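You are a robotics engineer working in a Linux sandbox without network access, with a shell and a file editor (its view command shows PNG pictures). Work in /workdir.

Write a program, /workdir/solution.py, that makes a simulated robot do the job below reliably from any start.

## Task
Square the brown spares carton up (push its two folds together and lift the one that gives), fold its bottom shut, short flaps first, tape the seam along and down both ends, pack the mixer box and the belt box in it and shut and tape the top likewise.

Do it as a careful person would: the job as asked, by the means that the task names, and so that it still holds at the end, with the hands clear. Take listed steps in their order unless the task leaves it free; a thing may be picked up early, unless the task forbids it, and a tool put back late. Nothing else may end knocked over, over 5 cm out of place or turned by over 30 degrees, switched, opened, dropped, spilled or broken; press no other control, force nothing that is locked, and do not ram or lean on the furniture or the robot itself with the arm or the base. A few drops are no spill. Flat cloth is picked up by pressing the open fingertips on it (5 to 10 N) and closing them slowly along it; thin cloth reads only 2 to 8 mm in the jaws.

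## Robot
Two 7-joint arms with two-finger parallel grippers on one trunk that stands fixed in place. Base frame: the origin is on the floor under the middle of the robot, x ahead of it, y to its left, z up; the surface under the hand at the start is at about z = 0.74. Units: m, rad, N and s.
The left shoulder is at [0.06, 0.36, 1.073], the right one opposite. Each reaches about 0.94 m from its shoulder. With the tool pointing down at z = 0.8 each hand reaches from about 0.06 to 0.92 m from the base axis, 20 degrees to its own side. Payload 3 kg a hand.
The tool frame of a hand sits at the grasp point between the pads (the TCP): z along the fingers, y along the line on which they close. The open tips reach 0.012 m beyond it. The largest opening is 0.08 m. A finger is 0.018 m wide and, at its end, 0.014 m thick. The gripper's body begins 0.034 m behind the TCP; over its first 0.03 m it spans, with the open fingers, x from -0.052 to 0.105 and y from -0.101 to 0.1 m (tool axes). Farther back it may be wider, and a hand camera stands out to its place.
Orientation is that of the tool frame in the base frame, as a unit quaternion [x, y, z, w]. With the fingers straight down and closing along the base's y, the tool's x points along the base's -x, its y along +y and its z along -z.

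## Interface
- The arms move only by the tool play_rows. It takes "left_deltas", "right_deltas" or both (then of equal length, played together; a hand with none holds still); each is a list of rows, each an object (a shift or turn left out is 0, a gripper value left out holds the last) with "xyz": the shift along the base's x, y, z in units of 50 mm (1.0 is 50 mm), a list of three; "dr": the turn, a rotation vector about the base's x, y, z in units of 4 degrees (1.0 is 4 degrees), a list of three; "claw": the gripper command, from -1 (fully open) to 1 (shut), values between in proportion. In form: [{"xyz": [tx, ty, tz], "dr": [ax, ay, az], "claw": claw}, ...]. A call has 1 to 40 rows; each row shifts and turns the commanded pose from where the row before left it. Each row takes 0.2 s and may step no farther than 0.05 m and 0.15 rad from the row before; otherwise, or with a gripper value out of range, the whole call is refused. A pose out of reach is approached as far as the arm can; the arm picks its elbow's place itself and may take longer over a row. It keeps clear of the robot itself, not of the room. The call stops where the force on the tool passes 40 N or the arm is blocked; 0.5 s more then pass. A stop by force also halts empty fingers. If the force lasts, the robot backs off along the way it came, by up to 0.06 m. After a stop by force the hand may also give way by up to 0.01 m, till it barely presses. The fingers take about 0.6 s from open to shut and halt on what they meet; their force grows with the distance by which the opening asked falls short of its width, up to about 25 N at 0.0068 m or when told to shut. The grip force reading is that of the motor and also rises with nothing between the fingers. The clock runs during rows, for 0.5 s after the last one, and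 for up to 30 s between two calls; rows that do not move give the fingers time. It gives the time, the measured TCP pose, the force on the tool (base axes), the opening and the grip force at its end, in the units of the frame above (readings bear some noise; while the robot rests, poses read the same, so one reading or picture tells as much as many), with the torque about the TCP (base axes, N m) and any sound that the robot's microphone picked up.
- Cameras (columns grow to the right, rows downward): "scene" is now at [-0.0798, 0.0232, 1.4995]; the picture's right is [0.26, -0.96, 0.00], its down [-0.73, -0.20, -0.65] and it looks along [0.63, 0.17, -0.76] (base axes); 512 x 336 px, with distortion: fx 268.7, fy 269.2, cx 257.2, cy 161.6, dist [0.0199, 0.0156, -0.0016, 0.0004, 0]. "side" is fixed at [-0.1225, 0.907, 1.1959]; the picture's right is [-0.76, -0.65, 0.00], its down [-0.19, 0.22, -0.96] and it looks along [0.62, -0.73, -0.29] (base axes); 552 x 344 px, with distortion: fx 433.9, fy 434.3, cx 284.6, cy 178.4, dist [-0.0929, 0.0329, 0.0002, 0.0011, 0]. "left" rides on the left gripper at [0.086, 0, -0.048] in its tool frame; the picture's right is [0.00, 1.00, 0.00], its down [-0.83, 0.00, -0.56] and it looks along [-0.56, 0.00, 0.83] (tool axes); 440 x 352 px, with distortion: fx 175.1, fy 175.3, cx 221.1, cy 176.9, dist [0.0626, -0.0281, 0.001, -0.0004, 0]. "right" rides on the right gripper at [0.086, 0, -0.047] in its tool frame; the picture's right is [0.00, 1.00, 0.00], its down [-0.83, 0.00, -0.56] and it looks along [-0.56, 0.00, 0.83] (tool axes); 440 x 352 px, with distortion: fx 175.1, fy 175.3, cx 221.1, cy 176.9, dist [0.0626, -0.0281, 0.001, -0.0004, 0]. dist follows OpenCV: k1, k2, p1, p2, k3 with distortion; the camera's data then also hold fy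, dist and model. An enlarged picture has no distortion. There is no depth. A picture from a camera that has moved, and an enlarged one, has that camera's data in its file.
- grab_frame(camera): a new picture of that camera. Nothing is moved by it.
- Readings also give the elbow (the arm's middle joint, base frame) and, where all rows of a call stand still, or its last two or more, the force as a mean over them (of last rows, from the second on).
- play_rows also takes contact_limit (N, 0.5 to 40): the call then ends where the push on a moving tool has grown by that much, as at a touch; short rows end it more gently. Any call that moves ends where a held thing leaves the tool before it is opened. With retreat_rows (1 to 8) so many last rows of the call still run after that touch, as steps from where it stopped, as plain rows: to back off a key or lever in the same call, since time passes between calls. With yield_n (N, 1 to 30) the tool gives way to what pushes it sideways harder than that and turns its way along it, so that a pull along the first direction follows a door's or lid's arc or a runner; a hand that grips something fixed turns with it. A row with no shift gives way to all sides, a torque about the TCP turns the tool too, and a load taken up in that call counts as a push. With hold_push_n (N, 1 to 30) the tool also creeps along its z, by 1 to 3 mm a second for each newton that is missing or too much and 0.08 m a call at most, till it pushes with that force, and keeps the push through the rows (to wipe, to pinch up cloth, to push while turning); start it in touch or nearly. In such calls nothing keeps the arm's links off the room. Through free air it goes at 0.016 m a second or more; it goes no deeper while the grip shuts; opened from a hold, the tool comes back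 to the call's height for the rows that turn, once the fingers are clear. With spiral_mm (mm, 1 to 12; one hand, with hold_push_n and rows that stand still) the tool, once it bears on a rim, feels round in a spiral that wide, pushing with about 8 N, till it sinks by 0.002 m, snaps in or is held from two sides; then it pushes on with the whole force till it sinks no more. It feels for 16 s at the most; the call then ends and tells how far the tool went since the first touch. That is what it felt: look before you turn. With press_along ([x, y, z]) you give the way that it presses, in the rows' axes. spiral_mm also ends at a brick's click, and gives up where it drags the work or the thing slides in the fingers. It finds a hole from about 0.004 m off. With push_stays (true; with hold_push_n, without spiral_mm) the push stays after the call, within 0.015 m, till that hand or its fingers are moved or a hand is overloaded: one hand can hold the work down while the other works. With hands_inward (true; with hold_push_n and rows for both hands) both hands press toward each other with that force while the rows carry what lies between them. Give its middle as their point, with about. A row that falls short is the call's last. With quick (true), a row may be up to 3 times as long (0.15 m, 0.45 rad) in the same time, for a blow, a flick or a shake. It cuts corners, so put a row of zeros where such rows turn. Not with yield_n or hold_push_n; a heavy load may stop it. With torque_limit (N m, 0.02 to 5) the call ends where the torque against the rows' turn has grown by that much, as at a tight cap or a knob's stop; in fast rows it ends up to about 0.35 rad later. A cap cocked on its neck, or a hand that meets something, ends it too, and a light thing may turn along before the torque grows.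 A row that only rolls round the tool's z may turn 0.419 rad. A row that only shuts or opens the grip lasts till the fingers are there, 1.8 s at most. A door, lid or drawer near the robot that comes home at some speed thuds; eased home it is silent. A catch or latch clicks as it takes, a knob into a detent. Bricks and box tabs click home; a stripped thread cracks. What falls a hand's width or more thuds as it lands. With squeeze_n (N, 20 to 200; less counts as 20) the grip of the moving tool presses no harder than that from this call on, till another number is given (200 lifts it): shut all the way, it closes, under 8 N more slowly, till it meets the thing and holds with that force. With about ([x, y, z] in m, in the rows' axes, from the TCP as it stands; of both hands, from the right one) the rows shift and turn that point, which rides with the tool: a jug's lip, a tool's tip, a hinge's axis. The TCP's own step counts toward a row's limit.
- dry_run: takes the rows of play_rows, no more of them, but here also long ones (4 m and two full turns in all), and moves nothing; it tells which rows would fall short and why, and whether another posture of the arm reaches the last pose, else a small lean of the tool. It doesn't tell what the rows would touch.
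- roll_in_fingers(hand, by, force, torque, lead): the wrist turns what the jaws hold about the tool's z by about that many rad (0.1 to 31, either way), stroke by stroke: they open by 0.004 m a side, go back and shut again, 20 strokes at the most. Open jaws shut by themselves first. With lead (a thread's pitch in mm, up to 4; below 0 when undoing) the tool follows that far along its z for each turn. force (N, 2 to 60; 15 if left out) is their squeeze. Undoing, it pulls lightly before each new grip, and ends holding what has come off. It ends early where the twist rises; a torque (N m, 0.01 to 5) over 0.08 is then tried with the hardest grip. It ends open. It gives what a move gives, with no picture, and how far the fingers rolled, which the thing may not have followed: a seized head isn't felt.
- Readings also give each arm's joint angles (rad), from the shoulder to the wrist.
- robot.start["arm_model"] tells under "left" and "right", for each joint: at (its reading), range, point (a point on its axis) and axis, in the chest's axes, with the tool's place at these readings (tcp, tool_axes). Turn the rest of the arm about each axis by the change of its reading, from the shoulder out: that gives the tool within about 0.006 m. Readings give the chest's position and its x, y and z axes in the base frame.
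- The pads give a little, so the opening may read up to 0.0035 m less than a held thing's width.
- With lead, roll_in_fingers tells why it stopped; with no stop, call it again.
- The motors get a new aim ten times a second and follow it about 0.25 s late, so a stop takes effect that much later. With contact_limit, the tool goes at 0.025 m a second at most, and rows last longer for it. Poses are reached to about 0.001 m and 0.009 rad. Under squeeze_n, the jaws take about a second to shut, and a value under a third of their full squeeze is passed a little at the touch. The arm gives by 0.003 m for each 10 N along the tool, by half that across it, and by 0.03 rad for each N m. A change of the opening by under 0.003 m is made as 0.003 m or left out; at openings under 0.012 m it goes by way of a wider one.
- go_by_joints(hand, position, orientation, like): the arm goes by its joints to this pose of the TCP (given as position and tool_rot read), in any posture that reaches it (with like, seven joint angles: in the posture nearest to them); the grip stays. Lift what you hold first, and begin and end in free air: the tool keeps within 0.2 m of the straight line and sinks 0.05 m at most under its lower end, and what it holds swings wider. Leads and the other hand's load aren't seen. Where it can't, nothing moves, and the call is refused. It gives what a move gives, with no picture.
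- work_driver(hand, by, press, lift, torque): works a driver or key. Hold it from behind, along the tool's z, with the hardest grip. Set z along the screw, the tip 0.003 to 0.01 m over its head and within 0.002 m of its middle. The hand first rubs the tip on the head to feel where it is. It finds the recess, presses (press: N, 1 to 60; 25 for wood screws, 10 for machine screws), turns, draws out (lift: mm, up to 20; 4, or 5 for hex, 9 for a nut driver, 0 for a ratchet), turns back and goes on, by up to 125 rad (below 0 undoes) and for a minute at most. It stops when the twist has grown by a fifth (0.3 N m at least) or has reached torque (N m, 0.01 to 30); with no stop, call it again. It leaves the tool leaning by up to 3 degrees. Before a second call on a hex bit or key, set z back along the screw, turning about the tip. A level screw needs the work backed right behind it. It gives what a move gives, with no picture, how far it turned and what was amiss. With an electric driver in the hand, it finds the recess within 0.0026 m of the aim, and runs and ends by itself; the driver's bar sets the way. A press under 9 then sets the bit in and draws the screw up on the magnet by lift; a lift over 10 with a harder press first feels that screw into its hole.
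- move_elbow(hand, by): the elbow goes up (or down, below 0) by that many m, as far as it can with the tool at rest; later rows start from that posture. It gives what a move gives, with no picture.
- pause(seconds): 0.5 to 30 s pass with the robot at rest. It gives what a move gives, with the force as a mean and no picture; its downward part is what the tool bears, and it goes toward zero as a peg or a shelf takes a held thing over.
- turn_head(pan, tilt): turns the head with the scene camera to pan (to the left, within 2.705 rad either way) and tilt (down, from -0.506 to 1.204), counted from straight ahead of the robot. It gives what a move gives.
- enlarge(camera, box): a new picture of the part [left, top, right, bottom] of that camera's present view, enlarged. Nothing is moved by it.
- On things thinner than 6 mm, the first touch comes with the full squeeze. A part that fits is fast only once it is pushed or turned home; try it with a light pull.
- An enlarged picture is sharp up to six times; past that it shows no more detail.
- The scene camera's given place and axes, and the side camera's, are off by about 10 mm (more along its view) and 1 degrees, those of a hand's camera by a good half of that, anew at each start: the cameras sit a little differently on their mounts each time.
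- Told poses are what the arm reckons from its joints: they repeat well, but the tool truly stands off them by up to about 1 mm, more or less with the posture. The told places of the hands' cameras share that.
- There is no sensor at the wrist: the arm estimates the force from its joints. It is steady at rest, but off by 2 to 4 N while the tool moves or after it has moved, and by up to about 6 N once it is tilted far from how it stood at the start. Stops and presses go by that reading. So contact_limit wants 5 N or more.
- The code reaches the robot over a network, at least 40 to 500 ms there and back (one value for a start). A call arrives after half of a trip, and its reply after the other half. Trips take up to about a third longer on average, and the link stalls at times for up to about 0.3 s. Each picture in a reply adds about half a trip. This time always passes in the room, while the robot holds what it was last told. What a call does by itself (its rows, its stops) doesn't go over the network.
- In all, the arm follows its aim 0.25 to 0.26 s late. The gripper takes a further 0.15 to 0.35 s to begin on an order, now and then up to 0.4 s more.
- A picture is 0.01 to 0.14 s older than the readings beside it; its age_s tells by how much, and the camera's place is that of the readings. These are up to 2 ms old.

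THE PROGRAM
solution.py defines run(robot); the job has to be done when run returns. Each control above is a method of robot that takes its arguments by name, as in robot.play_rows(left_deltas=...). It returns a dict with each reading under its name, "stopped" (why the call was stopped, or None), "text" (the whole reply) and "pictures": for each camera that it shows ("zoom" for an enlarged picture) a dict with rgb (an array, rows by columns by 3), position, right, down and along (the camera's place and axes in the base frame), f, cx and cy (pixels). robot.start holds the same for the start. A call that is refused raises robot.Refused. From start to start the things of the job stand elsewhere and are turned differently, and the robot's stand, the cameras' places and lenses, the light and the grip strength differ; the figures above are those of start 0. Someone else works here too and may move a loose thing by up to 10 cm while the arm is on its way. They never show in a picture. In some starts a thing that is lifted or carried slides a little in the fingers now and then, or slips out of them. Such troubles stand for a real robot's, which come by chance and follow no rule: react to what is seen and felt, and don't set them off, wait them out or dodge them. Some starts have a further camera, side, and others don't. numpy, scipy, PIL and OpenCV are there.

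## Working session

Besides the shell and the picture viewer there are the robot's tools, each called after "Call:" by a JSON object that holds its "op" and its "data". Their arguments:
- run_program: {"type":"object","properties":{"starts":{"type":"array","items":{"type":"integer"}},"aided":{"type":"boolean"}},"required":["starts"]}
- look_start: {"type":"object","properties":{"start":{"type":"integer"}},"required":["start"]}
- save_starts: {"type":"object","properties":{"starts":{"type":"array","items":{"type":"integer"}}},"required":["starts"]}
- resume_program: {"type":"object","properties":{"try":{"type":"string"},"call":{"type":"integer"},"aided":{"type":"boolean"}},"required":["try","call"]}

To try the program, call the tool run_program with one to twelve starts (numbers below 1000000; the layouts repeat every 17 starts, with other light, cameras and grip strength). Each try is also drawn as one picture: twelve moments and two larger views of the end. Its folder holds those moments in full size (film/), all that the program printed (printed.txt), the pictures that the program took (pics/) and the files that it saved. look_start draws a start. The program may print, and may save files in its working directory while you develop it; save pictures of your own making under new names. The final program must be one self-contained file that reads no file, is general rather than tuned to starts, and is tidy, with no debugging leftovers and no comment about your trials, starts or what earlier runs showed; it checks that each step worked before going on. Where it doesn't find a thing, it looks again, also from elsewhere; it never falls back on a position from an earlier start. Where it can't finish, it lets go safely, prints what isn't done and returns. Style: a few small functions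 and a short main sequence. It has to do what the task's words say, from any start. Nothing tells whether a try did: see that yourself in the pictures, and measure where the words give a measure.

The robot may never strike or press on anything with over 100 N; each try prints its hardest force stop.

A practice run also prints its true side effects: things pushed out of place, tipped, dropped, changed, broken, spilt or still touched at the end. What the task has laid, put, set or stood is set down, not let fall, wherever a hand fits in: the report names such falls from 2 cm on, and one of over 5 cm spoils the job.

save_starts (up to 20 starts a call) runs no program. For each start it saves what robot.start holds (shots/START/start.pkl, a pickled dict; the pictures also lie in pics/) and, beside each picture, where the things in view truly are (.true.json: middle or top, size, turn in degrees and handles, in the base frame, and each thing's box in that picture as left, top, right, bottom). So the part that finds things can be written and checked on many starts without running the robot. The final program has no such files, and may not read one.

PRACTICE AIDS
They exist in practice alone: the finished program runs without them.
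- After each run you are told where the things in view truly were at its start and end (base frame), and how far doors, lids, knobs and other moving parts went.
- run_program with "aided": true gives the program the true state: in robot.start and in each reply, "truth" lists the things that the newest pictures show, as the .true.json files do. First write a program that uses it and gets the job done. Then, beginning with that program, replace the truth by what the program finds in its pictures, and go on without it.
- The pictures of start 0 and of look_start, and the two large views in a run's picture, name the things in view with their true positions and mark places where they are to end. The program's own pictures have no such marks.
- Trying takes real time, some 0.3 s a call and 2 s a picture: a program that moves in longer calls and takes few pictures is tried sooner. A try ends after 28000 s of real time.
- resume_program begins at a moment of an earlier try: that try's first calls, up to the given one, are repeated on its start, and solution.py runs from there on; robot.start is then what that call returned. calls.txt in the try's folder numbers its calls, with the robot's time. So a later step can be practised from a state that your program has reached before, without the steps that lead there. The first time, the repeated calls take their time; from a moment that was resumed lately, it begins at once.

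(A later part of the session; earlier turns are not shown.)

Call:
{"op": "run_program", "data": {"starts": [96,99,101,86,87,88,89,90,91,92]}}

```text
start 96: the program ran to its end; ended at 480 s after 249 calls; force stops 0; side effects: none; picture: runs/085_start96/film.png
truly, at the start (base frame, m): brown spares carton middle [0.356, -0.053, 0.742], turned -78.0 degrees; mixer box middle [0.477, 0.205, 0.759], turned 45.0 degrees; brown spares carton inside top [0.312, -0.062, 0.818], turned -78.0 degrees; belt box middle [0.535, 0.069, 0.757], turned 44.0 degrees; brown spares carton back top flap middle [0.473, -0.182, 0.751], turned to 0.0 degrees (shut 90.0, open 0.0); brown spares carton back wall middle [0.386, -0.2, 0.751], turned to 178.0 degrees (shut 90.0, open 0.0); brown spares carton front top flap middle [0.443, -0.035, 0.742], turned to 0.0 degrees (shut 90.0, open 0.0); brown spares carton left top flap middle [0.432, -0.002, 0.748], turned to 0.0 degrees (shut 90.0, open 0.0); brown spares carton left wall middle [0.349, -0.019, 0.748], turned to 2.0 degrees (shut 90.0, open 0.0); brown spares carton back bottom flap middle [0.299, -0.218, 0.751], turned to 0.0 degrees (shut 90.0, open 0.0); brown spares carton front bottom flap middle [0.269, -0.071, 0.742], turned to 0.0 degrees (shut 90.0, open 0.0); brown spares carton left bottom flap middle [0.266, -0.036, 0.748], turned to 0.0 degrees (shut 90.0, open 0.0); leaflet middle [0.876, -0.18, 0.873], turned -74.0 degrees
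truly, at the end (base frame, m): brown spares carton middle [0.568, -0.181, 0.866], turned 23.0 degrees; mixer box middle [0.477, 0.205, 0.759], turned 45.0 degrees; brown spares carton inside top [0.537, -0.11, 0.911], turned 23.0 degrees; belt box middle [0.64, 0.242, 0.757], turned 90.0 degrees; red tape gun middle [0.462, -0.551, 0.789], turned 30.0 degrees; brown spares carton front bottom flap middle [0.556, -0.153, 0.94], turned to 53.2 degrees (shut 90.0, open 0.0); brown spares carton back bottom flap middle [0.525, -0.065, 0.94], turned to 53.2 degrees (shut 90.0, open 0.0); brown spares carton left bottom flap middle [0.473, -0.139, 0.914], turned to 89.5 degrees (shut 90.0, open 0.0); brown spares carton back wall middle [0.513, -0.037, 0.866], turned to 92.6 degrees (shut 90.0, open 0.0); brown spares carton left wall middle [0.438, -0.153, 0.866], turned to 87.4 degrees (shut 90.0, open 0.0); brown spares carton right bottom flap middle [0.608, -0.079, 0.913], turned to 90.1 degrees (shut 90.0, open 0.0); brown spares carton front top flap middle [0.567, -0.181, 0.778], turned to 0.5 degrees (shut 90.0, open 0.0); brown spares carton back top flap middle [0.513, -0.037, 0.778], turned to 0.3 degrees (shut 90.0, open 0.0); brown spares carton left top flap middle [0.438, -0.153, 0.782], turned to 0.3 degrees (shut 90.0, open 0.0)
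truly, parts that move: brown spares carton back top flap turns from 90 (shut) to 0 (open) degrees: 0 at the start, 0 to 0.7 on the way, 0.3 at the end; brown spares carton back wall turns from 90 (shut) to 0 (open) degrees: 178 at the start, 45 to 178 on the way, 92.6 at the end; brown spares carton front top flap turns from 90 (shut) to 0 (open) degrees: 0 at the start, 0 to 0.6 on the way, 0.5 at the end; brown spares carton left top flap turns from 90 (shut) to 0 (open) degrees: 0 at the start, 0 to 0.3 on the way, 0.3 at the end; brown spares carton left wall turns from 90 (shut) to 0 (open) degrees: 2 at the start, 2 to 135 on the way, 87.4 at the end; brown spares carton back bottom flap turns from 90 (shut) to 0 (open) degrees: 0 at the start, -2.3 to 90.3 on the way, 53.2 at the end; brown spares carton front bottom flap turns from 90 (shut) to 0 (open) degrees: 0 at the start, 0 to 90.3 on the way, 53.2 at the end; brown spares carton left bottom flap turns from 90 (shut) to 0 (open) degrees: 0 at the start, 0 to 151 on the way, 89.5 at the end
Trouble: the gun has slid in the fingers
Trouble: stopped in row 8 (right hand): the held thing left the tool; the commanded pose is now the measured one
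Trouble: stopped in row 11 (right hand): the held thing left the tool; the commanded pose is now the measured one
Trouble: the tape gun is not where it was
Trouble: the tape gun is not where it was
Trouble: the tape gun is not where it was
Not done (it keeps failing): tape the bottom; lay it on its end; stand it upright; spread the long flaps; pack the mixer box; pack the belt box; fold the top's short flaps; fold the top's long flaps; tape the top.

start 99: the program ran to its end; ended at 909 s after 372 calls; force stops 0; side effects: none; picture: runs/085_start99/film.png
truly, at the start (base frame, m): brown spares carton middle [0.374, -0.12, 0.742], turned -94.0 degrees; mixer box middle [0.304, 0.115, 0.759], turned -85.0 degrees; brown spares carton inside top [0.33, -0.117, 0.818], turned -94.0 degrees; belt box middle [0.557, 0.059, 0.757], turned 164.0 degrees; brown spares carton back top flap middle [0.453, -0.275, 0.751], turned to 0.0 degrees (shut 90.0, open 0.0); brown spares carton back wall middle [0.365, -0.269, 0.751], turned to 178.0 degrees (shut 90.0, open 0.0); red tape gun middle [0.486, -0.48, 0.769], turned 23.0 degrees; brown spares carton front top flap middle [0.463, -0.125, 0.742], turned to 0.0 degrees (shut 90.0, open 0.0); brown spares carton left top flap middle [0.461, -0.09, 0.748], turned to 0.0 degrees (shut 90.0, open 0.0); brown spares carton left wall middle [0.377, -0.085, 0.748], turned to 2.0 degrees (shut 90.0, open 0.0); brown spares carton back bottom flap middle [0.276, -0.263, 0.751], turned to 0.0 degrees (shut 90.0, open 0.0); leaflet middle [0.845, -0.136, 0.873], turned -87.0 degrees; brown spares carton front bottom flap middle [0.286, -0.114, 0.742], turned to 0.0 degrees (shut 90.0, open 0.0); brown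 spares carton left bottom flap middle [0.292, -0.079, 0.748], turned to 0.0 degrees (shut 90.0, open 0.0)
truly, at the end (base frame, m): brown spares carton middle [0.584, -0.179, 0.792], turned -157.0 degrees; mixer box middle [0.551, -0.107, 0.762], turned -67.0 degrees; brown spares carton inside top [0.554, -0.108, 0.748], turned -157.0 degrees; belt box middle [0.55, -0.105, 0.798], turned 113.0 degrees; red tape gun middle [0.489, -0.477, 0.769], turned 24.0 degrees; brown spares carton front top flap middle [0.57, -0.144, 0.843], turned to 90.3 degrees (shut 90.0, open 0.0); brown spares carton right top flap middle [0.483, -0.137, 0.839], turned to 90.0 degrees (shut 90.0, open 0.0); brown spares carton back top flap middle [0.533, -0.075, 0.843], turned to 90.3 degrees (shut 90.0, open 0.0); brown spares carton back wall middle [0.519, -0.04, 0.792], turned to 92.5 degrees (shut 90.0, open 0.0); brown spares carton right wall middle [0.449, -0.153, 0.792], turned to 87.5 degrees (shut 90.0, open 0.0); brown spares carton left top flap middle [0.62, -0.082, 0.839], turned to 90.3 degrees (shut 90.0, open 0.0)
truly, parts that move: brown spares carton back top flap turns from 90 (shut) to 0 (open) degrees: 0 at the start, -104.9 to 90.4 on the way, 90.3 at the end; brown spares carton back wall turns from 90 (shut) to 0 (open) degrees: 178 at the start, 45 to 178 on the way, 92.5 at the end; brown spares carton front top flap turns from 90 (shut) to 0 (open) degrees: 0 at the start, -106.3 to 90.3 on the way, 90.3 at the end; brown spares carton left top flap turns from 90 (shut) to 0 (open) degrees: 0 at the start, -3.1 to 152 on the way, 90.3 at the end; brown spares carton left wall turns from 90 (shut) to 0 (open) degrees: 2 at the start, 2 to 135 on the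 way, 87.5 at the end; brown spares carton back bottom flap turns from 90 (shut) to 0 (open) degrees: 0 at the start, -2.4 to 90.3 on the way, 90 at the end; brown spares carton front bottom flap turns from 90 (shut) to 0 (open) degrees: 0 at the start, 0 to 90.3 on the way, 90 at the end; brown spares carton left bottom flap turns from 90 (shut) to 0 (open) degrees: 0 at the start, 0 to 150.9 on the way, 89.7 at the end
Trouble: stopped in row 11 (left hand): the held thing left the tool; the commanded pose is now the measured one
The carton is packed, shut and taped.

start 101: the program ran to its end; ended at 1403 s after 643 calls; force stops 0; side effects: none; picture: runs/085_start101/film.png
truly, at the start (base frame, m): brown spares carton middle [0.428, -0.118, 0.742], turned -111.0 degrees; mixer box middle [0.328, 0.16, 0.759], turned -162.0 degrees; brown spares carton inside top [0.387, -0.102, 0.818], turned -111.0 degrees; belt box middle [0.546, 0.086, 0.757], turned -157.0 degrees; brown spares carton back top flap middle [0.458, -0.29, 0.751], turned to 0.0 degrees (shut 90.0, open 0.0); invoice binder middle [0.84, 0.33, 0.865], turned -90.0 degrees; brown spares carton back wall middle [0.375, -0.258, 0.751], turned to 178.0 degrees (shut 90.0, open 0.0); brown spares carton front top flap middle [0.511, -0.149, 0.742], turned to 0.0 degrees (shut 90.0, open 0.0); brown spares carton left top flap middle [0.52, -0.115, 0.748], turned to 0.0 degrees (shut 90.0, open 0.0); red tape gun middle [0.408, -0.504, 0.769], turned 22.0 degrees; brown spares carton left wall middle [0.441, -0.085, 0.748], turned to 2.0 degrees (shut 90.0, open 0.0); leaflet middle [0.844, -0.114, 0.873], turned -89.0 degrees; brown spares carton left bottom flap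 middle [0.361, -0.055, 0.748], turned to 0.0 degrees (shut 90.0, open 0.0); brown spares carton back bottom flap middle [0.292, -0.227, 0.751], turned to 0.0 degrees (shut 90.0, open 0.0); brown spares carton front bottom flap middle [0.345, -0.086, 0.742], turned to 0.0 degrees (shut 90.0, open 0.0)
truly, at the end (base frame, m): brown spares carton middle [0.587, -0.182, 0.792], turned -157.0 degrees; mixer box middle [0.554, -0.112, 0.762], turned 113.0 degrees; brown spares carton inside top [0.557, -0.111, 0.748], turned -157.0 degrees; belt box middle [0.554, -0.111, 0.798], turned -67.0 degrees; red tape gun middle [0.415, -0.5, 0.769], turned 23.0 degrees; brown spares carton front top flap middle [0.572, -0.147, 0.843], turned to 90.3 degrees (shut 90.0, open 0.0); brown spares carton right top flap middle [0.486, -0.14, 0.839], turned to 90.0 degrees (shut 90.0, open 0.0); brown spares carton back top flap middle [0.536, -0.078, 0.843], turned to 90.3 degrees (shut 90.0, open 0.0); brown spares carton back wall middle [0.52, -0.043, 0.792], turned to 92.5 degrees (shut 90.0, open 0.0); brown spares carton right wall middle [0.451, -0.157, 0.792], turned to 87.5 degrees (shut 90.0, open 0.0); invoice binder middle [0.84, 0.33, 0.865], turned -90.0 degrees; brown spares carton left top flap middle [0.622, -0.084, 0.838], turned to 91.0 degrees (shut 90.0, open 0.0)
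truly, parts that move: brown spares carton back top flap turns from 90 (shut) to 0 (open) degrees: 0 at the start, -106.3 to 90.3 on the way, 90.3 at the end; brown spares carton back wall turns from 90 (shut) to 0 (open) degrees: 178 at the start, 45 to 178 on the way, 92.5 at the end; brown spares carton front top flap turns from 90 (shut) to 0 (open) degrees: 0 at the start, -105.7 to 90.3 on the way, 90.3 at the end; brown spares carton left top flap turns from 90 (shut) to 0 (open) degrees: 0 at the start, -2.5 to 153.6 on the way, 91 at the end; brown spares carton left wall turns from 90 (shut) to 0 (open) degrees: 2 at the start, 2 to 135 on the way, 87.5 at the end; brown spares carton left bottom flap turns from 90 (shut) to 0 (open) degrees: 0 at the start, 0 to 153.5 on the way, 89.7 at the end; brown spares carton back bottom flap turns from 90 (shut) to 0 (open) degrees: 0 at the start, -2.3 to 90.3 on the way, 90 at the end; brown spares carton front bottom flap turns from 90 (shut) to 0 (open) degrees: 0 at the start, 0 to 90.3 on the way, 90 at the end
Trouble: the gun has slid in the fingers
Trouble: the gun has slid in the fingers
Trouble: the gun has slid in the fingers
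Trouble: the gun has slid in the fingers
Trouble: the gun has slid in the fingers
Trouble: the tape has parted
Trouble: the gun has slid in the fingers
Trouble: the gun has slid in the fingers
Trouble: the gun has slid in the fingers
Trouble: the tape has parted
Trouble: the tape does not stick
Not done (it keeps failing): tape the top.

start 86: the program ran to its end; ended at 853 s after 350 calls; force stops 0; side effects: none; picture: runs/085_start86/film.png
truly, at the start (base frame, m): brown spares carton middle [0.585, -0.035, 0.742], turned -90.0 degrees; mixer box middle [0.559, 0.243, 0.759], turned 63.0 degrees; brown spares carton inside top [0.54, -0.035, 0.818], turned -90.0 degrees; belt box middle [0.736, 0.246, 0.757], turned 80.0 degrees; brown spares carton back wall middle [0.585, -0.185, 0.751], turned to 178.0 degrees (shut 90.0, open 0.0); brown spares carton back bottom flap middle [0.496, -0.185, 0.751], turned to 0.0 degrees (shut 90.0, open 0.0); brown spares carton front bottom flap middle [0.496, -0.035, 0.742], turned to 0.0 degrees (shut 90.0, open 0.0); brown spares carton left bottom flap middle [0.5, 0.0, 0.748], turned to 0.0 degrees (shut 90.0, open 0.0); brown spares carton left wall middle [0.585, 0.0, 0.748], turned to 2.0 degrees (shut 90.0, open 0.0); brown spares carton right bottom flap middle [0.5, -0.22, 0.744], turned to -0.0 degrees (shut 90.0, open 0.0); brown spares carton right wall middle [0.585, -0.22, 0.744], turned to 2.0 degrees (shut 90.0, open 0.0); brown spares carton back top flap middle [0.674, -0.185, 0.751], turned to 0.0 degrees (shut 90.0, open 0.0); brown spares carton front top flap middle [0.674, -0.035, 0.742], turned to 0.0 degrees (shut 90.0, open 0.0); brown spares carton left top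 flap middle [0.67, 0.0, 0.748], turned to 0.0 degrees (shut 90.0, open 0.0); brown spares carton right top flap middle [0.67, -0.22, 0.744], turned to -0.0 degrees (shut 90.0, open 0.0); red tape gun middle [0.619, -0.436, 0.769], turned 10.0 degrees
truly, at the end (base frame, m): brown spares carton middle [0.586, -0.178, 0.792], turned -158.0 degrees; mixer box middle [0.556, -0.106, 0.762], turned 112.0 degrees; brown spares carton inside top [0.557, -0.107, 0.748], turned -158.0 degrees; belt box middle [0.554, -0.105, 0.798], turned 112.0 degrees; red tape gun middle [0.623, -0.436, 0.769], turned 10.0 degrees; brown spares carton front top flap middle [0.572, -0.143, 0.843], turned to 90.3 degrees (shut 90.0, open 0.0); brown spares carton right top flap middle [0.485, -0.135, 0.839], turned to 90.0 degrees (shut 90.0, open 0.0); brown spares carton back top flap middle [0.537, -0.074, 0.843], turned to 90.3 degrees (shut 90.0, open 0.0); brown spares carton back wall middle [0.522, -0.039, 0.792], turned to 92.5 degrees (shut 90.0, open 0.0); brown spares carton right wall middle [0.451, -0.151, 0.792], turned to 87.5 degrees (shut 90.0, open 0.0); brown spares carton left top flap middle [0.623, -0.082, 0.839], turned to 90.9 degrees (shut 90.0, open 0.0)
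truly, parts that move: brown spares carton back wall turns from 90 (shut) to 0 (open) degrees: 178 at the start, 45 to 178 on the way, 92.5 at the end; brown spares carton back bottom flap turns from 90 (shut) to 0 (open) degrees: 0 at the start, -2.3 to 90.3 on the way, 90 at the end; brown spares carton front bottom flap turns from 90 (shut) to 0 (open) degrees: 0 at the start, 0 to 90.3 on the way, 90 at the end; brown spares carton left bottom flap turns from 90 (shut) to 0 (open) degrees: 0 at the start, 0 to 152.6 on the way, 89.7 at the end; brown spares carton left wall turns from 90 (shut) to 0 (open) degrees: 2 at the start, 2 to 135 on the way, 87.5 at the end; brown spares carton right bottom flap turns from 90 (shut) to 0 (open) degrees: -0 at the start, -0 to 151.7 on the way, 89.7 at the end; brown spares carton right wall turns from 90 (shut) to 0 (open) degrees: 2 at the start, 2 to 135 on the way, 87.5 at the end; brown spares carton back top flap turns from 90 (shut) to 0 (open) degrees: 0 at the start, -105.1 to 90.4 on the way, 90.3 at the end
The carton is packed, shut and taped.

start 87: the program ran to its end; ended at 866 s after 357 calls; force stops 0; side effects: none; picture: runs/085_start87/film.png
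truly, at the start (base frame, m): brown spares carton middle [0.646, 0.01, 0.742], turned -83.0 degrees; mixer box middle [0.466, 0.143, 0.759], turned 94.0 degrees; brown spares carton inside top [0.602, 0.004, 0.818], turned -83.0 degrees; belt box middle [0.589, 0.247, 0.757], turned 57.0 degrees; brown spares carton back wall middle [0.663, -0.139, 0.751], turned to 178.0 degrees (shut 90.0, open 0.0); brown spares carton right wall middle [0.667, -0.174, 0.744], turned to 2.0 degrees (shut 90.0, open 0.0); brown spares carton back bottom flap middle [0.575, -0.15, 0.751], turned to 0.0 degrees (shut 90.0, open 0.0); brown spares carton right bottom flap middle [0.583, -0.184, 0.744], turned to -0.0 degrees (shut 90.0, open 0.0); brown spares carton back top flap middle [0.752, -0.129, 0.751], turned to 0.0 degrees (shut 90.0, open 0.0); brown spares carton right top flap middle [0.752, -0.164, 0.744], turned to -0.0 degrees (shut 90.0, open 0.0); red tape gun middle [0.666, -0.377, 0.769], turned 24.0 degrees; brown spares carton front bottom flap middle [0.558, -0.001, 0.742], turned to 0.0 degrees (shut 90.0, open 0.0); brown spares carton left bottom flap middle [0.558, 0.035, 0.748], turned to 0.0 degrees (shut 90.0, open 0.0); brown spares carton left wall middle [0.642, 0.045, 0.748], turned to 2.0 degrees (shut 90.0, open 0.0); brown spares carton front top flap middle [0.734, 0.02, 0.742], turned to 0.0 degrees (shut 90.0, open 0.0); brown spares carton left top flap middle [0.726, 0.054, 0.748], turned to 0.0 degrees (shut 90.0, open 0.0)
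truly, at the end (base frame, m): brown spares carton middle [0.587, -0.179, 0.792], turned -157.0 degrees; mixer box middle [0.555, -0.107, 0.762], turned 112.0 degrees; brown spares carton inside top [0.558, -0.108, 0.748], turned -157.0 degrees; belt box middle [0.555, -0.107, 0.798], turned 113.0 degrees; red tape gun middle [0.667, -0.375, 0.769], turned 25.0 degrees; brown spares carton front top flap middle [0.572, -0.144, 0.843], turned to 90.3 degrees (shut 90.0, open 0.0); brown spares carton right top flap middle [0.486, -0.137, 0.839], turned to 90.0 degrees (shut 90.0, open 0.0); brown spares carton back top flap middle [0.537, -0.075, 0.843], turned to 90.3 degrees (shut 90.0, open 0.0); brown spares carton back wall middle [0.522, -0.04, 0.792], turned to 92.5 degrees (shut 90.0, open 0.0); brown spares carton right wall middle [0.451, -0.153, 0.792], turned to 87.5 degrees (shut 90.0, open 0.0); brown spares carton left top flap middle [0.623, -0.083, 0.838], turned to 92.1 degrees (shut 90.0, open 0.0)
truly, parts that move: brown spares carton back wall turns from 90 (shut) to 0 (open) degrees: 178 at the start, 45 to 178 on the way, 92.5 at the end; brown spares carton right wall turns from 90 (shut) to 0 (open) degrees: 2 at the start, 2 to 135 on the way, 87.5 at the end; brown spares carton back bottom flap turns from 90 (shut) to 0 (open) degrees: 0 at the start, -2.2 to 90.3 on the way, 90 at the end; brown spares carton right bottom flap turns from 90 (shut) to 0 (open) degrees: -0 at the start, -0 to 153.8 on the way, 89.7 at the end; brown spares carton back top flap turns from 90 (shut) to 0 (open) degrees: 0 at the start, -105 to 90.4 on the way, 90.3 at the end; brown spares carton right top flap turns from 90 (shut) to 0 (open) degrees: -0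 at the start, -0 to 150.8 on the way, 90 at the end; brown spares carton front bottom flap turns from 90 (shut) to 0 (open) degrees: 0 at the start, 0 to 90.3 on the way, 90 at the end; brown spares carton left bottom flap turns from 90 (shut) to 0 (open) degrees: 0 at the start, 0 to 153.3 on the way, 89.7 at the end
The carton is packed, shut and taped.

start 88: the program ran to its end; ended at 900 s after 367 calls; force stops 0; side effects: none; picture: runs/085_start88/film.png
truly, at the start (base frame, m): brown spares carton middle [0.571, -0.13, 0.742], turned -109.0 degrees; mixer box middle [0.491, 0.123, 0.759], turned 168.0 degrees; brown spares carton inside top [0.529, -0.115, 0.818], turned -109.0 degrees; belt box middle [0.689, 0.076, 0.757], turned 16.0 degrees; brown spares carton back top flap middle [0.605, -0.301, 0.751], turned to 0.0 degrees (shut 90.0, open 0.0); brown spares carton back wall middle [0.521, -0.272, 0.751], turned to 178.0 degrees (shut 90.0, open 0.0); brown spares carton back bottom flap middle [0.437, -0.242, 0.751], turned to 0.0 degrees (shut 90.0, open 0.0); brown spares carton left bottom flap middle [0.502, -0.069, 0.748], turned to 0.0 degrees (shut 90.0, open 0.0); brown spares carton front top flap middle [0.654, -0.16, 0.742], turned to 0.0 degrees (shut 90.0, open 0.0); brown spares carton right bottom flap middle [0.429, -0.277, 0.744], turned to -0.0 degrees (shut 90.0, open 0.0); brown spares carton left wall middle [0.582, -0.097, 0.748], turned to 2.0 degrees (shut 90.0, open 0.0); brown spares carton left top flap middle [0.662, -0.125, 0.748], turned to 0.0 degrees (shut 90.0, open 0.0); brown spares carton front bottom flap middle [0.487, -0.101, 0.742], turned to 0.0 degrees (shut 90.0, open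 0.0); red tape gun middle [0.572, -0.57, 0.769], turned 22.0 degrees
truly, at the end (base frame, m): brown spares carton middle [0.587, -0.18, 0.792], turned -157.0 degrees; mixer box middle [0.554, -0.11, 0.762], turned 112.0 degrees; brown spares carton inside top [0.558, -0.109, 0.748], turned -157.0 degrees; belt box middle [0.555, -0.109, 0.798], turned -67.0 degrees; red tape gun middle [0.575, -0.566, 0.769], turned 21.0 degrees; brown spares carton front top flap middle [0.573, -0.145, 0.843], turned to 90.3 degrees (shut 90.0, open 0.0); brown spares carton right top flap middle [0.486, -0.137, 0.839], turned to 90.0 degrees (shut 90.0, open 0.0); brown spares carton back top flap middle [0.537, -0.076, 0.843], turned to 90.3 degrees (shut 90.0, open 0.0); brown spares carton back wall middle [0.522, -0.041, 0.792], turned to 92.5 degrees (shut 90.0, open 0.0); brown spares carton right wall middle [0.452, -0.154, 0.792], turned to 87.5 degrees (shut 90.0, open 0.0); brown spares carton left top flap middle [0.623, -0.083, 0.838], turned to 91.7 degrees (shut 90.0, open 0.0)
truly, parts that move: brown spares carton back top flap turns from 90 (shut) to 0 (open) degrees: 0 at the start, -105.9 to 90.3 on the way, 90.3 at the end; brown spares carton back wall turns from 90 (shut) to 0 (open) degrees: 178 at the start, 45 to 178 on the way, 92.5 at the end; brown spares carton back bottom flap turns from 90 (shut) to 0 (open) degrees: 0 at the start, -2.2 to 90.3 on the way, 90 at the end; brown spares carton left bottom flap turns from 90 (shut) to 0 (open) degrees: 0 at the start, 0 to 153.2 on the way, 89.7 at the end; brown spares carton front top flap turns from 90 (shut) to 0 (open) degrees: 0 at the start, -106.5 to 90.4 on the way, 90.3 at the end;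 brown spares carton right bottom flap turns from 90 (shut) to 0 (open) degrees: -0 at the start, -0 to 152.8 on the way, 89.7 at the end; brown spares carton left wall turns from 90 (shut) to 0 (open) degrees: 2 at the start, 2 to 135 on the way, 87.5 at the end; brown spares carton left top flap turns from 90 (shut) to 0 (open) degrees: 0 at the start, -2.5 to 154.5 on the way, 91.7 at the end
The carton is packed, shut and taped.

start 89: the program ran to its end; ended at 847 s after 360 calls; force stops 0; side effects: none; picture: runs/085_start89/film.png
truly, at the start (base frame, m): brown spares carton middle [0.598, -0.133, 0.742], turned -72.0 degrees; mixer box middle [0.596, 0.201, 0.759], turned 153.0 degrees; brown spares carton inside top [0.556, -0.147, 0.818], turned -72.0 degrees; belt box middle [0.501, 0.07, 0.757], turned 49.0 degrees; brown spares carton back bottom flap middle [0.561, -0.303, 0.751], turned to 0.0 degrees (shut 90.0, open 0.0); brown spares carton right bottom flap middle [0.576, -0.335, 0.744], turned to -0.0 degrees (shut 90.0, open 0.0); brown spares carton back wall middle [0.646, -0.275, 0.751], turned to 178.0 degrees (shut 90.0, open 0.0); brown spares carton right wall middle [0.657, -0.309, 0.744], turned to 2.0 degrees (shut 90.0, open 0.0); brown spares carton front bottom flap middle [0.514, -0.161, 0.742], turned to 0.0 degrees (shut 90.0, open 0.0); brown spares carton left bottom flap middle [0.507, -0.126, 0.748], turned to 0.0 degrees (shut 90.0, open 0.0); brown spares carton left wall middle [0.587, -0.1, 0.748], turned to 2.0 degrees (shut 90.0, open 0.0); brown spares carton back top flap middle [0.73, -0.247, 0.751], turned to 0.0 degrees (shut 90.0, open 0.0); brown spares carton right top flap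 middle [0.737, -0.282, 0.744], turned to -0.0 degrees (shut 90.0, open 0.0); brown spares carton front top flap middle [0.683, -0.105, 0.742], turned to 0.0 degrees (shut 90.0, open 0.0); red tape gun middle [0.622, -0.509, 0.769], turned -9.0 degrees; brown spares carton left top flap middle [0.668, -0.073, 0.748], turned to 0.0 degrees (shut 90.0, open 0.0)
truly, at the end (base frame, m): brown spares carton middle [0.589, -0.179, 0.792], turned -157.0 degrees; mixer box middle [0.557, -0.108, 0.762], turned 112.0 degrees; brown spares carton inside top [0.56, -0.108, 0.748], turned -157.0 degrees; belt box middle [0.557, -0.109, 0.798], turned 113.0 degrees; red tape gun middle [0.625, -0.507, 0.769], turned -9.0 degrees; brown spares carton front top flap middle [0.575, -0.144, 0.843], turned to 90.3 degrees (shut 90.0, open 0.0); brown spares carton right top flap middle [0.488, -0.137, 0.839], turned to 90.0 degrees (shut 90.0, open 0.0); brown spares carton back top flap middle [0.539, -0.075, 0.843], turned to 90.3 degrees (shut 90.0, open 0.0); brown spares carton back wall middle [0.524, -0.04, 0.792], turned to 92.5 degrees (shut 90.0, open 0.0); brown spares carton right wall middle [0.454, -0.153, 0.792], turned to 87.5 degrees (shut 90.0, open 0.0); brown spares carton left top flap middle [0.625, -0.083, 0.839], turned to 90.2 degrees (shut 90.0, open 0.0)
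truly, parts that move: brown spares carton back bottom flap turns from 90 (shut) to 0 (open) degrees: 0 at the start, -2.3 to 90.3 on the way, 90 at the end; brown spares carton right bottom flap turns from 90 (shut) to 0 (open) degrees: -0 at the start, -0 to 153.4 on the way, 89.7 at the end; brown spares carton back wall turns from 90 (shut) to 0 (open) degrees: 178 at the start, 45 to 178 on the way, 92.5 at the end; brown spares carton right wall turns from 90 (shut) to 0 (open) degrees: 2 at the start, 2 to 135 on the way, 87.5 at the end; brown spares carton front bottom flap turns from 90 (shut) to 0 (open) degrees: 0 at the start, 0 to 90.3 on the way, 90 at the end; brown spares carton left bottom flap turns from 90 (shut) to 0 (open) degrees: 0 at the start, 0 to 152.5 on the way, 89.7 at the end; brown spares carton left wall turns from 90 (shut) to 0 (open) degrees: 2 at the start, 2 to 135 on the way, 87.5 at the end; brown spares carton back top flap turns from 90 (shut) to 0 (open) degrees: 0 at the start, -104.9 to 90.3 on the way, 90.3 at the end
The carton is packed, shut and taped.

start 90: the program ran to its end; ended at 906 s after 360 calls; force stops 0; side effects: none; picture: runs/085_start90/film.png
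truly, at the start (base frame, m): brown spares carton middle [0.67, -0.103, 0.742], turned -73.0 degrees; mixer box middle [0.697, 0.177, 0.759], turned -11.0 degrees; brown spares carton inside top [0.627, -0.116, 0.818], turned -73.0 degrees; belt box middle [0.55, 0.224, 0.757], turned -42.0 degrees; brown spares carton back bottom flap middle [0.63, -0.273, 0.751], turned to 0.0 degrees (shut 90.0, open 0.0); brown spares carton front bottom flap middle [0.585, -0.129, 0.742], turned to 0.0 degrees (shut 90.0, open 0.0); brown spares carton left bottom flap middle [0.578, -0.095, 0.748], turned to 0.0 degrees (shut 90.0, open 0.0); brown spares carton back wall middle [0.714, -0.246, 0.751], turned to 178.0 degrees (shut 90.0, open 0.0); brown spares carton left wall middle [0.659, -0.069, 0.748], turned to 2.0 degrees (shut 90.0, open 0.0); red tape gun middle [0.604, -0.45, 0.769], turned 0.0 degrees; brown spares carton back top flap middle [0.799, -0.22, 0.751], turned to 0.0 degrees (shut 90.0, open 0.0); brown spares carton front top flap middle [0.755, -0.077, 0.742], turned to 0.0 degrees (shut 90.0, open 0.0); brown spares carton left top flap middle [0.741, -0.044, 0.748], turned to 0.0 degrees (shut 90.0, open 0.0)
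truly, at the end (base frame, m): brown spares carton middle [0.588, -0.179, 0.792], turned -158.0 degrees; mixer box middle [0.557, -0.109, 0.762], turned -68.0 degrees; brown spares carton inside top [0.559, -0.108, 0.748], turned -158.0 degrees; belt box middle [0.556, -0.107, 0.798], turned -68.0 degrees; red tape gun middle [0.608, -0.451, 0.769], turned -1.0 degrees; brown spares carton front top flap middle [0.573, -0.144, 0.843], turned to 90.3 degrees (shut 90.0, open 0.0); brown spares carton right top flap middle [0.487, -0.136, 0.839], turned to 90.0 degrees (shut 90.0, open 0.0); brown spares carton back top flap middle [0.538, -0.075, 0.843], turned to 90.3 degrees (shut 90.0, open 0.0); brown spares carton back wall middle [0.524, -0.039, 0.792], turned to 92.5 degrees (shut 90.0, open 0.0); brown spares carton right wall middle [0.452, -0.151, 0.792], turned to 87.5 degrees (shut 90.0, open 0.0); brown spares carton left top flap middle [0.624, -0.082, 0.839], turned to 90.0 degrees (shut 90.0, open 0.0)
truly, parts that move: brown spares carton back bottom flap turns from 90 (shut) to 0 (open) degrees: 0 at the start, -2.3 to 90.3 on the way, 90 at the end; brown spares carton front bottom flap turns from 90 (shut) to 0 (open) degrees: 0 at the start, 0 to 90.3 on the way, 90 at the end; brown spares carton left bottom flap turns from 90 (shut) to 0 (open) degrees: 0 at the start, 0 to 150.8 on the way, 89.7 at the end; brown spares carton back wall turns from 90 (shut) to 0 (open) degrees: 178 at the start, 45 to 178 on the way, 92.5 at the end; brown spares carton left wall turns from 90 (shut) to 0 (open) degrees: 2 at the start, 2 to 135 on the way, 87.5 at the end; brown spares carton back top flap turns from 90 (shut) to 0 (open) degrees: 0 at the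 start, -105.6 to 90.3 on the way, 90.3 at the end; brown spares carton front top flap turns from 90 (shut) to 0 (open) degrees: 0 at the start, -106.1 to 90.3 on the way, 90.3 at the end; brown spares carton left top flap turns from 90 (shut) to 0 (open) degrees: 0 at the start, -2.9 to 151.3 on the way, 90 at the end
The carton is packed, shut and taped.

start 91: the program ran to its end; ended at 1003 s after 362 calls; force stops 0; side effects: none; picture: runs/085_start91/film.png
truly, at the start (base frame, m): brown spares carton middle [0.585, -0.135, 0.742], turned -90.0 degrees; mixer box middle [0.672, 0.179, 0.759], turned 172.0 degrees; brown spares carton inside top [0.54, -0.135, 0.818], turned -90.0 degrees; belt box middle [0.48, 0.047, 0.757], turned 154.0 degrees; brown spares carton back bottom flap middle [0.496, -0.285, 0.751], turned to 0.0 degrees (shut 90.0, open 0.0); brown spares carton back wall middle [0.585, -0.285, 0.751], turned to 178.0 degrees (shut 90.0, open 0.0); brown spares carton front bottom flap middle [0.496, -0.135, 0.742], turned to 0.0 degrees (shut 90.0, open 0.0); brown spares carton left bottom flap middle [0.5, -0.1, 0.748], turned to 0.0 degrees (shut 90.0, open 0.0); brown spares carton left wall middle [0.585, -0.1, 0.748], turned to 2.0 degrees (shut 90.0, open 0.0); brown spares carton back top flap middle [0.674, -0.285, 0.751], turned to 0.0 degrees (shut 90.0, open 0.0); brown spares carton left top flap middle [0.67, -0.1, 0.748], turned to 0.0 degrees (shut 90.0, open 0.0); brown spares carton front top flap middle [0.674, -0.135, 0.742], turned to 0.0 degrees (shut 90.0, open 0.0); red tape gun middle [0.619, -0.536, 0.769], turned 10.0 degrees
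truly, at the end (base frame, m): brown spares carton middle [0.588, -0.179, 0.792], turned -158.0 degrees; mixer box middle [0.554, -0.106, 0.762], turned 112.0 degrees; brown spares carton inside top [0.558, -0.108, 0.748], turned -158.0 degrees; belt box middle [0.556, -0.107, 0.798], turned 112.0 degrees; red tape gun middle [0.623, -0.535, 0.769], turned 9.0 degrees; brown spares carton front top flap middle [0.573, -0.144, 0.843], turned to 90.3 degrees (shut 90.0, open 0.0); brown spares carton right top flap middle [0.487, -0.136, 0.839], turned to 90.4 degrees (shut 90.0, open 0.0); brown spares carton back top flap middle [0.538, -0.075, 0.843], turned to 90.3 degrees (shut 90.0, open 0.0); brown spares carton back wall middle [0.523, -0.039, 0.792], turned to 92.5 degrees (shut 90.0, open 0.0); brown spares carton right wall middle [0.452, -0.152, 0.792], turned to 87.5 degrees (shut 90.0, open 0.0); brown spares carton left top flap middle [0.624, -0.082, 0.839], turned to 90.4 degrees (shut 90.0, open 0.0)
truly, parts that move: brown spares carton back bottom flap turns from 90 (shut) to 0 (open) degrees: 0 at the start, -2.2 to 90.4 on the way, 90 at the end; brown spares carton back wall turns from 90 (shut) to 0 (open) degrees: 178 at the start, 45 to 178 on the way, 92.5 at the end; brown spares carton front bottom flap turns from 90 (shut) to 0 (open) degrees: 0 at the start, 0 to 90.3 on the way, 90 at the end; brown spares carton left bottom flap turns from 90 (shut) to 0 (open) degrees: 0 at the start, 0 to 151.8 on the way, 89.7 at the end; brown spares carton left wall turns from 90 (shut) to 0 (open) degrees: 2 at the start, 2 to 135 on the way, 87.5 at the end; brown spares carton back top flap turns from 90 (shut) to 0 (open) degrees: 0 at the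 start, -106.3 to 90.3 on the way, 90.3 at the end; brown spares carton left top flap turns from 90 (shut) to 0 (open) degrees: 0 at the start, -3.1 to 151.9 on the way, 90.4 at the end; brown spares carton front top flap turns from 90 (shut) to 0 (open) degrees: 0 at the start, -105.7 to 90.4 on the way, 90.3 at the end
The carton is packed, shut and taped.

start 92: the program ran to its end; ended at 989 s after 372 calls; force stops 0; side effects: none; picture: runs/085_start92/film.png
truly, at the start (base frame, m): brown spares carton middle [0.531, -0.117, 0.742], turned -73.0 degrees; mixer box middle [0.404, 0.101, 0.759], turned -134.0 degrees; brown spares carton inside top [0.488, -0.13, 0.818], turned -73.0 degrees; belt box middle [0.589, 0.101, 0.757], turned 107.0 degrees; brown spares carton right wall middle [0.586, -0.294, 0.744], turned to 2.0 degrees (shut 90.0, open 0.0); brown spares carton back wall middle [0.575, -0.26, 0.751], turned to 178.0 degrees (shut 90.0, open 0.0); brown spares carton right bottom flap middle [0.505, -0.319, 0.744], turned to -0.0 degrees (shut 90.0, open 0.0); brown spares carton back bottom flap middle [0.49, -0.286, 0.751], turned to 0.0 degrees (shut 90.0, open 0.0); brown spares carton left top flap middle [0.602, -0.058, 0.748], turned to 0.0 degrees (shut 90.0, open 0.0); brown spares carton back top flap middle [0.66, -0.234, 0.751], turned to 0.0 degrees (shut 90.0, open 0.0); brown spares carton left wall middle [0.521, -0.083, 0.748], turned to 2.0 degrees (shut 90.0, open 0.0); red tape gun middle [0.5, -0.583, 0.769], turned 20.0 degrees; brown spares carton front top flap middle [0.616, -0.09, 0.742], turned to 0.0 degrees (shut 90.0, open 0.0); brown spares carton left bottom flap middle [0.44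, -0.108, 0.748], turned to 0.0 degrees (shut 90.0, open 0.0); leaflet middle [0.895, -0.226, 0.873], turned -104.0 degrees; brown spares carton front bottom flap middle [0.446, -0.143, 0.742], turned to 0.0 degrees (shut 90.0, open 0.0)
truly, at the end (base frame, m): brown spares carton middle [0.588, -0.18, 0.792], turned -158.0 degrees; mixer box middle [0.556, -0.109, 0.762], turned -68.0 degrees; brown spares carton inside top [0.559, -0.108, 0.748], turned -158.0 degrees; belt box middle [0.555, -0.108, 0.798], turned 112.0 degrees; red tape gun middle [0.502, -0.583, 0.769], turned 21.0 degrees; brown spares carton front top flap middle [0.573, -0.144, 0.843], turned to 90.3 degrees (shut 90.0, open 0.0); brown spares carton right top flap middle [0.487, -0.136, 0.839], turned to 90.0 degrees (shut 90.0, open 0.0); brown spares carton back top flap middle [0.538, -0.075, 0.843], turned to 90.3 degrees (shut 90.0, open 0.0); brown spares carton back wall middle [0.524, -0.04, 0.792], turned to 92.6 degrees (shut 90.0, open 0.0); brown spares carton right wall middle [0.452, -0.152, 0.792], turned to 87.4 degrees (shut 90.0, open 0.0); brown spares carton left top flap middle [0.625, -0.083, 0.838], turned to 91.5 degrees (shut 90.0, open 0.0)
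truly, parts that move: brown spares carton right wall turns from 90 (shut) to 0 (open) degrees: 2 at the start, 2 to 135 on the way, 87.4 at the end; brown spares carton back wall turns from 90 (shut) to 0 (open) degrees: 178 at the start, 45 to 178 on the way, 92.6 at the end; brown spares carton right bottom flap turns from 90 (shut) to 0 (open) degrees: -0 at the start, -0 to 152.1 on the way, 89.7 at the end; brown spares carton back bottom flap turns from 90 (shut) to 0 (open) degrees: 0 at the start, -2.2 to 90.3 on the way, 90 at the end; brown spares carton left top flap turns from 90 (shut) to 0 (open) degrees: 0 at the start, -3.1 to 153.8 on the way, 91.5 at the end; brown spares carton back top flap turns from 90 (shut) to 0 (open) degrees: 0 at the start, -104.7 to 90.3 on the way, 90.3 at the end; brown spares carton left wall turns from 90 (shut) to 0 (open) degrees: 2 at the start, 2 to 135 on the way, 87.4 at the end; brown spares carton front top flap turns from 90 (shut) to 0 (open) degrees: 0 at the start, -105.7 to 90.4 on the way, 90.3 at the end
The carton is packed, shut and taped.
```

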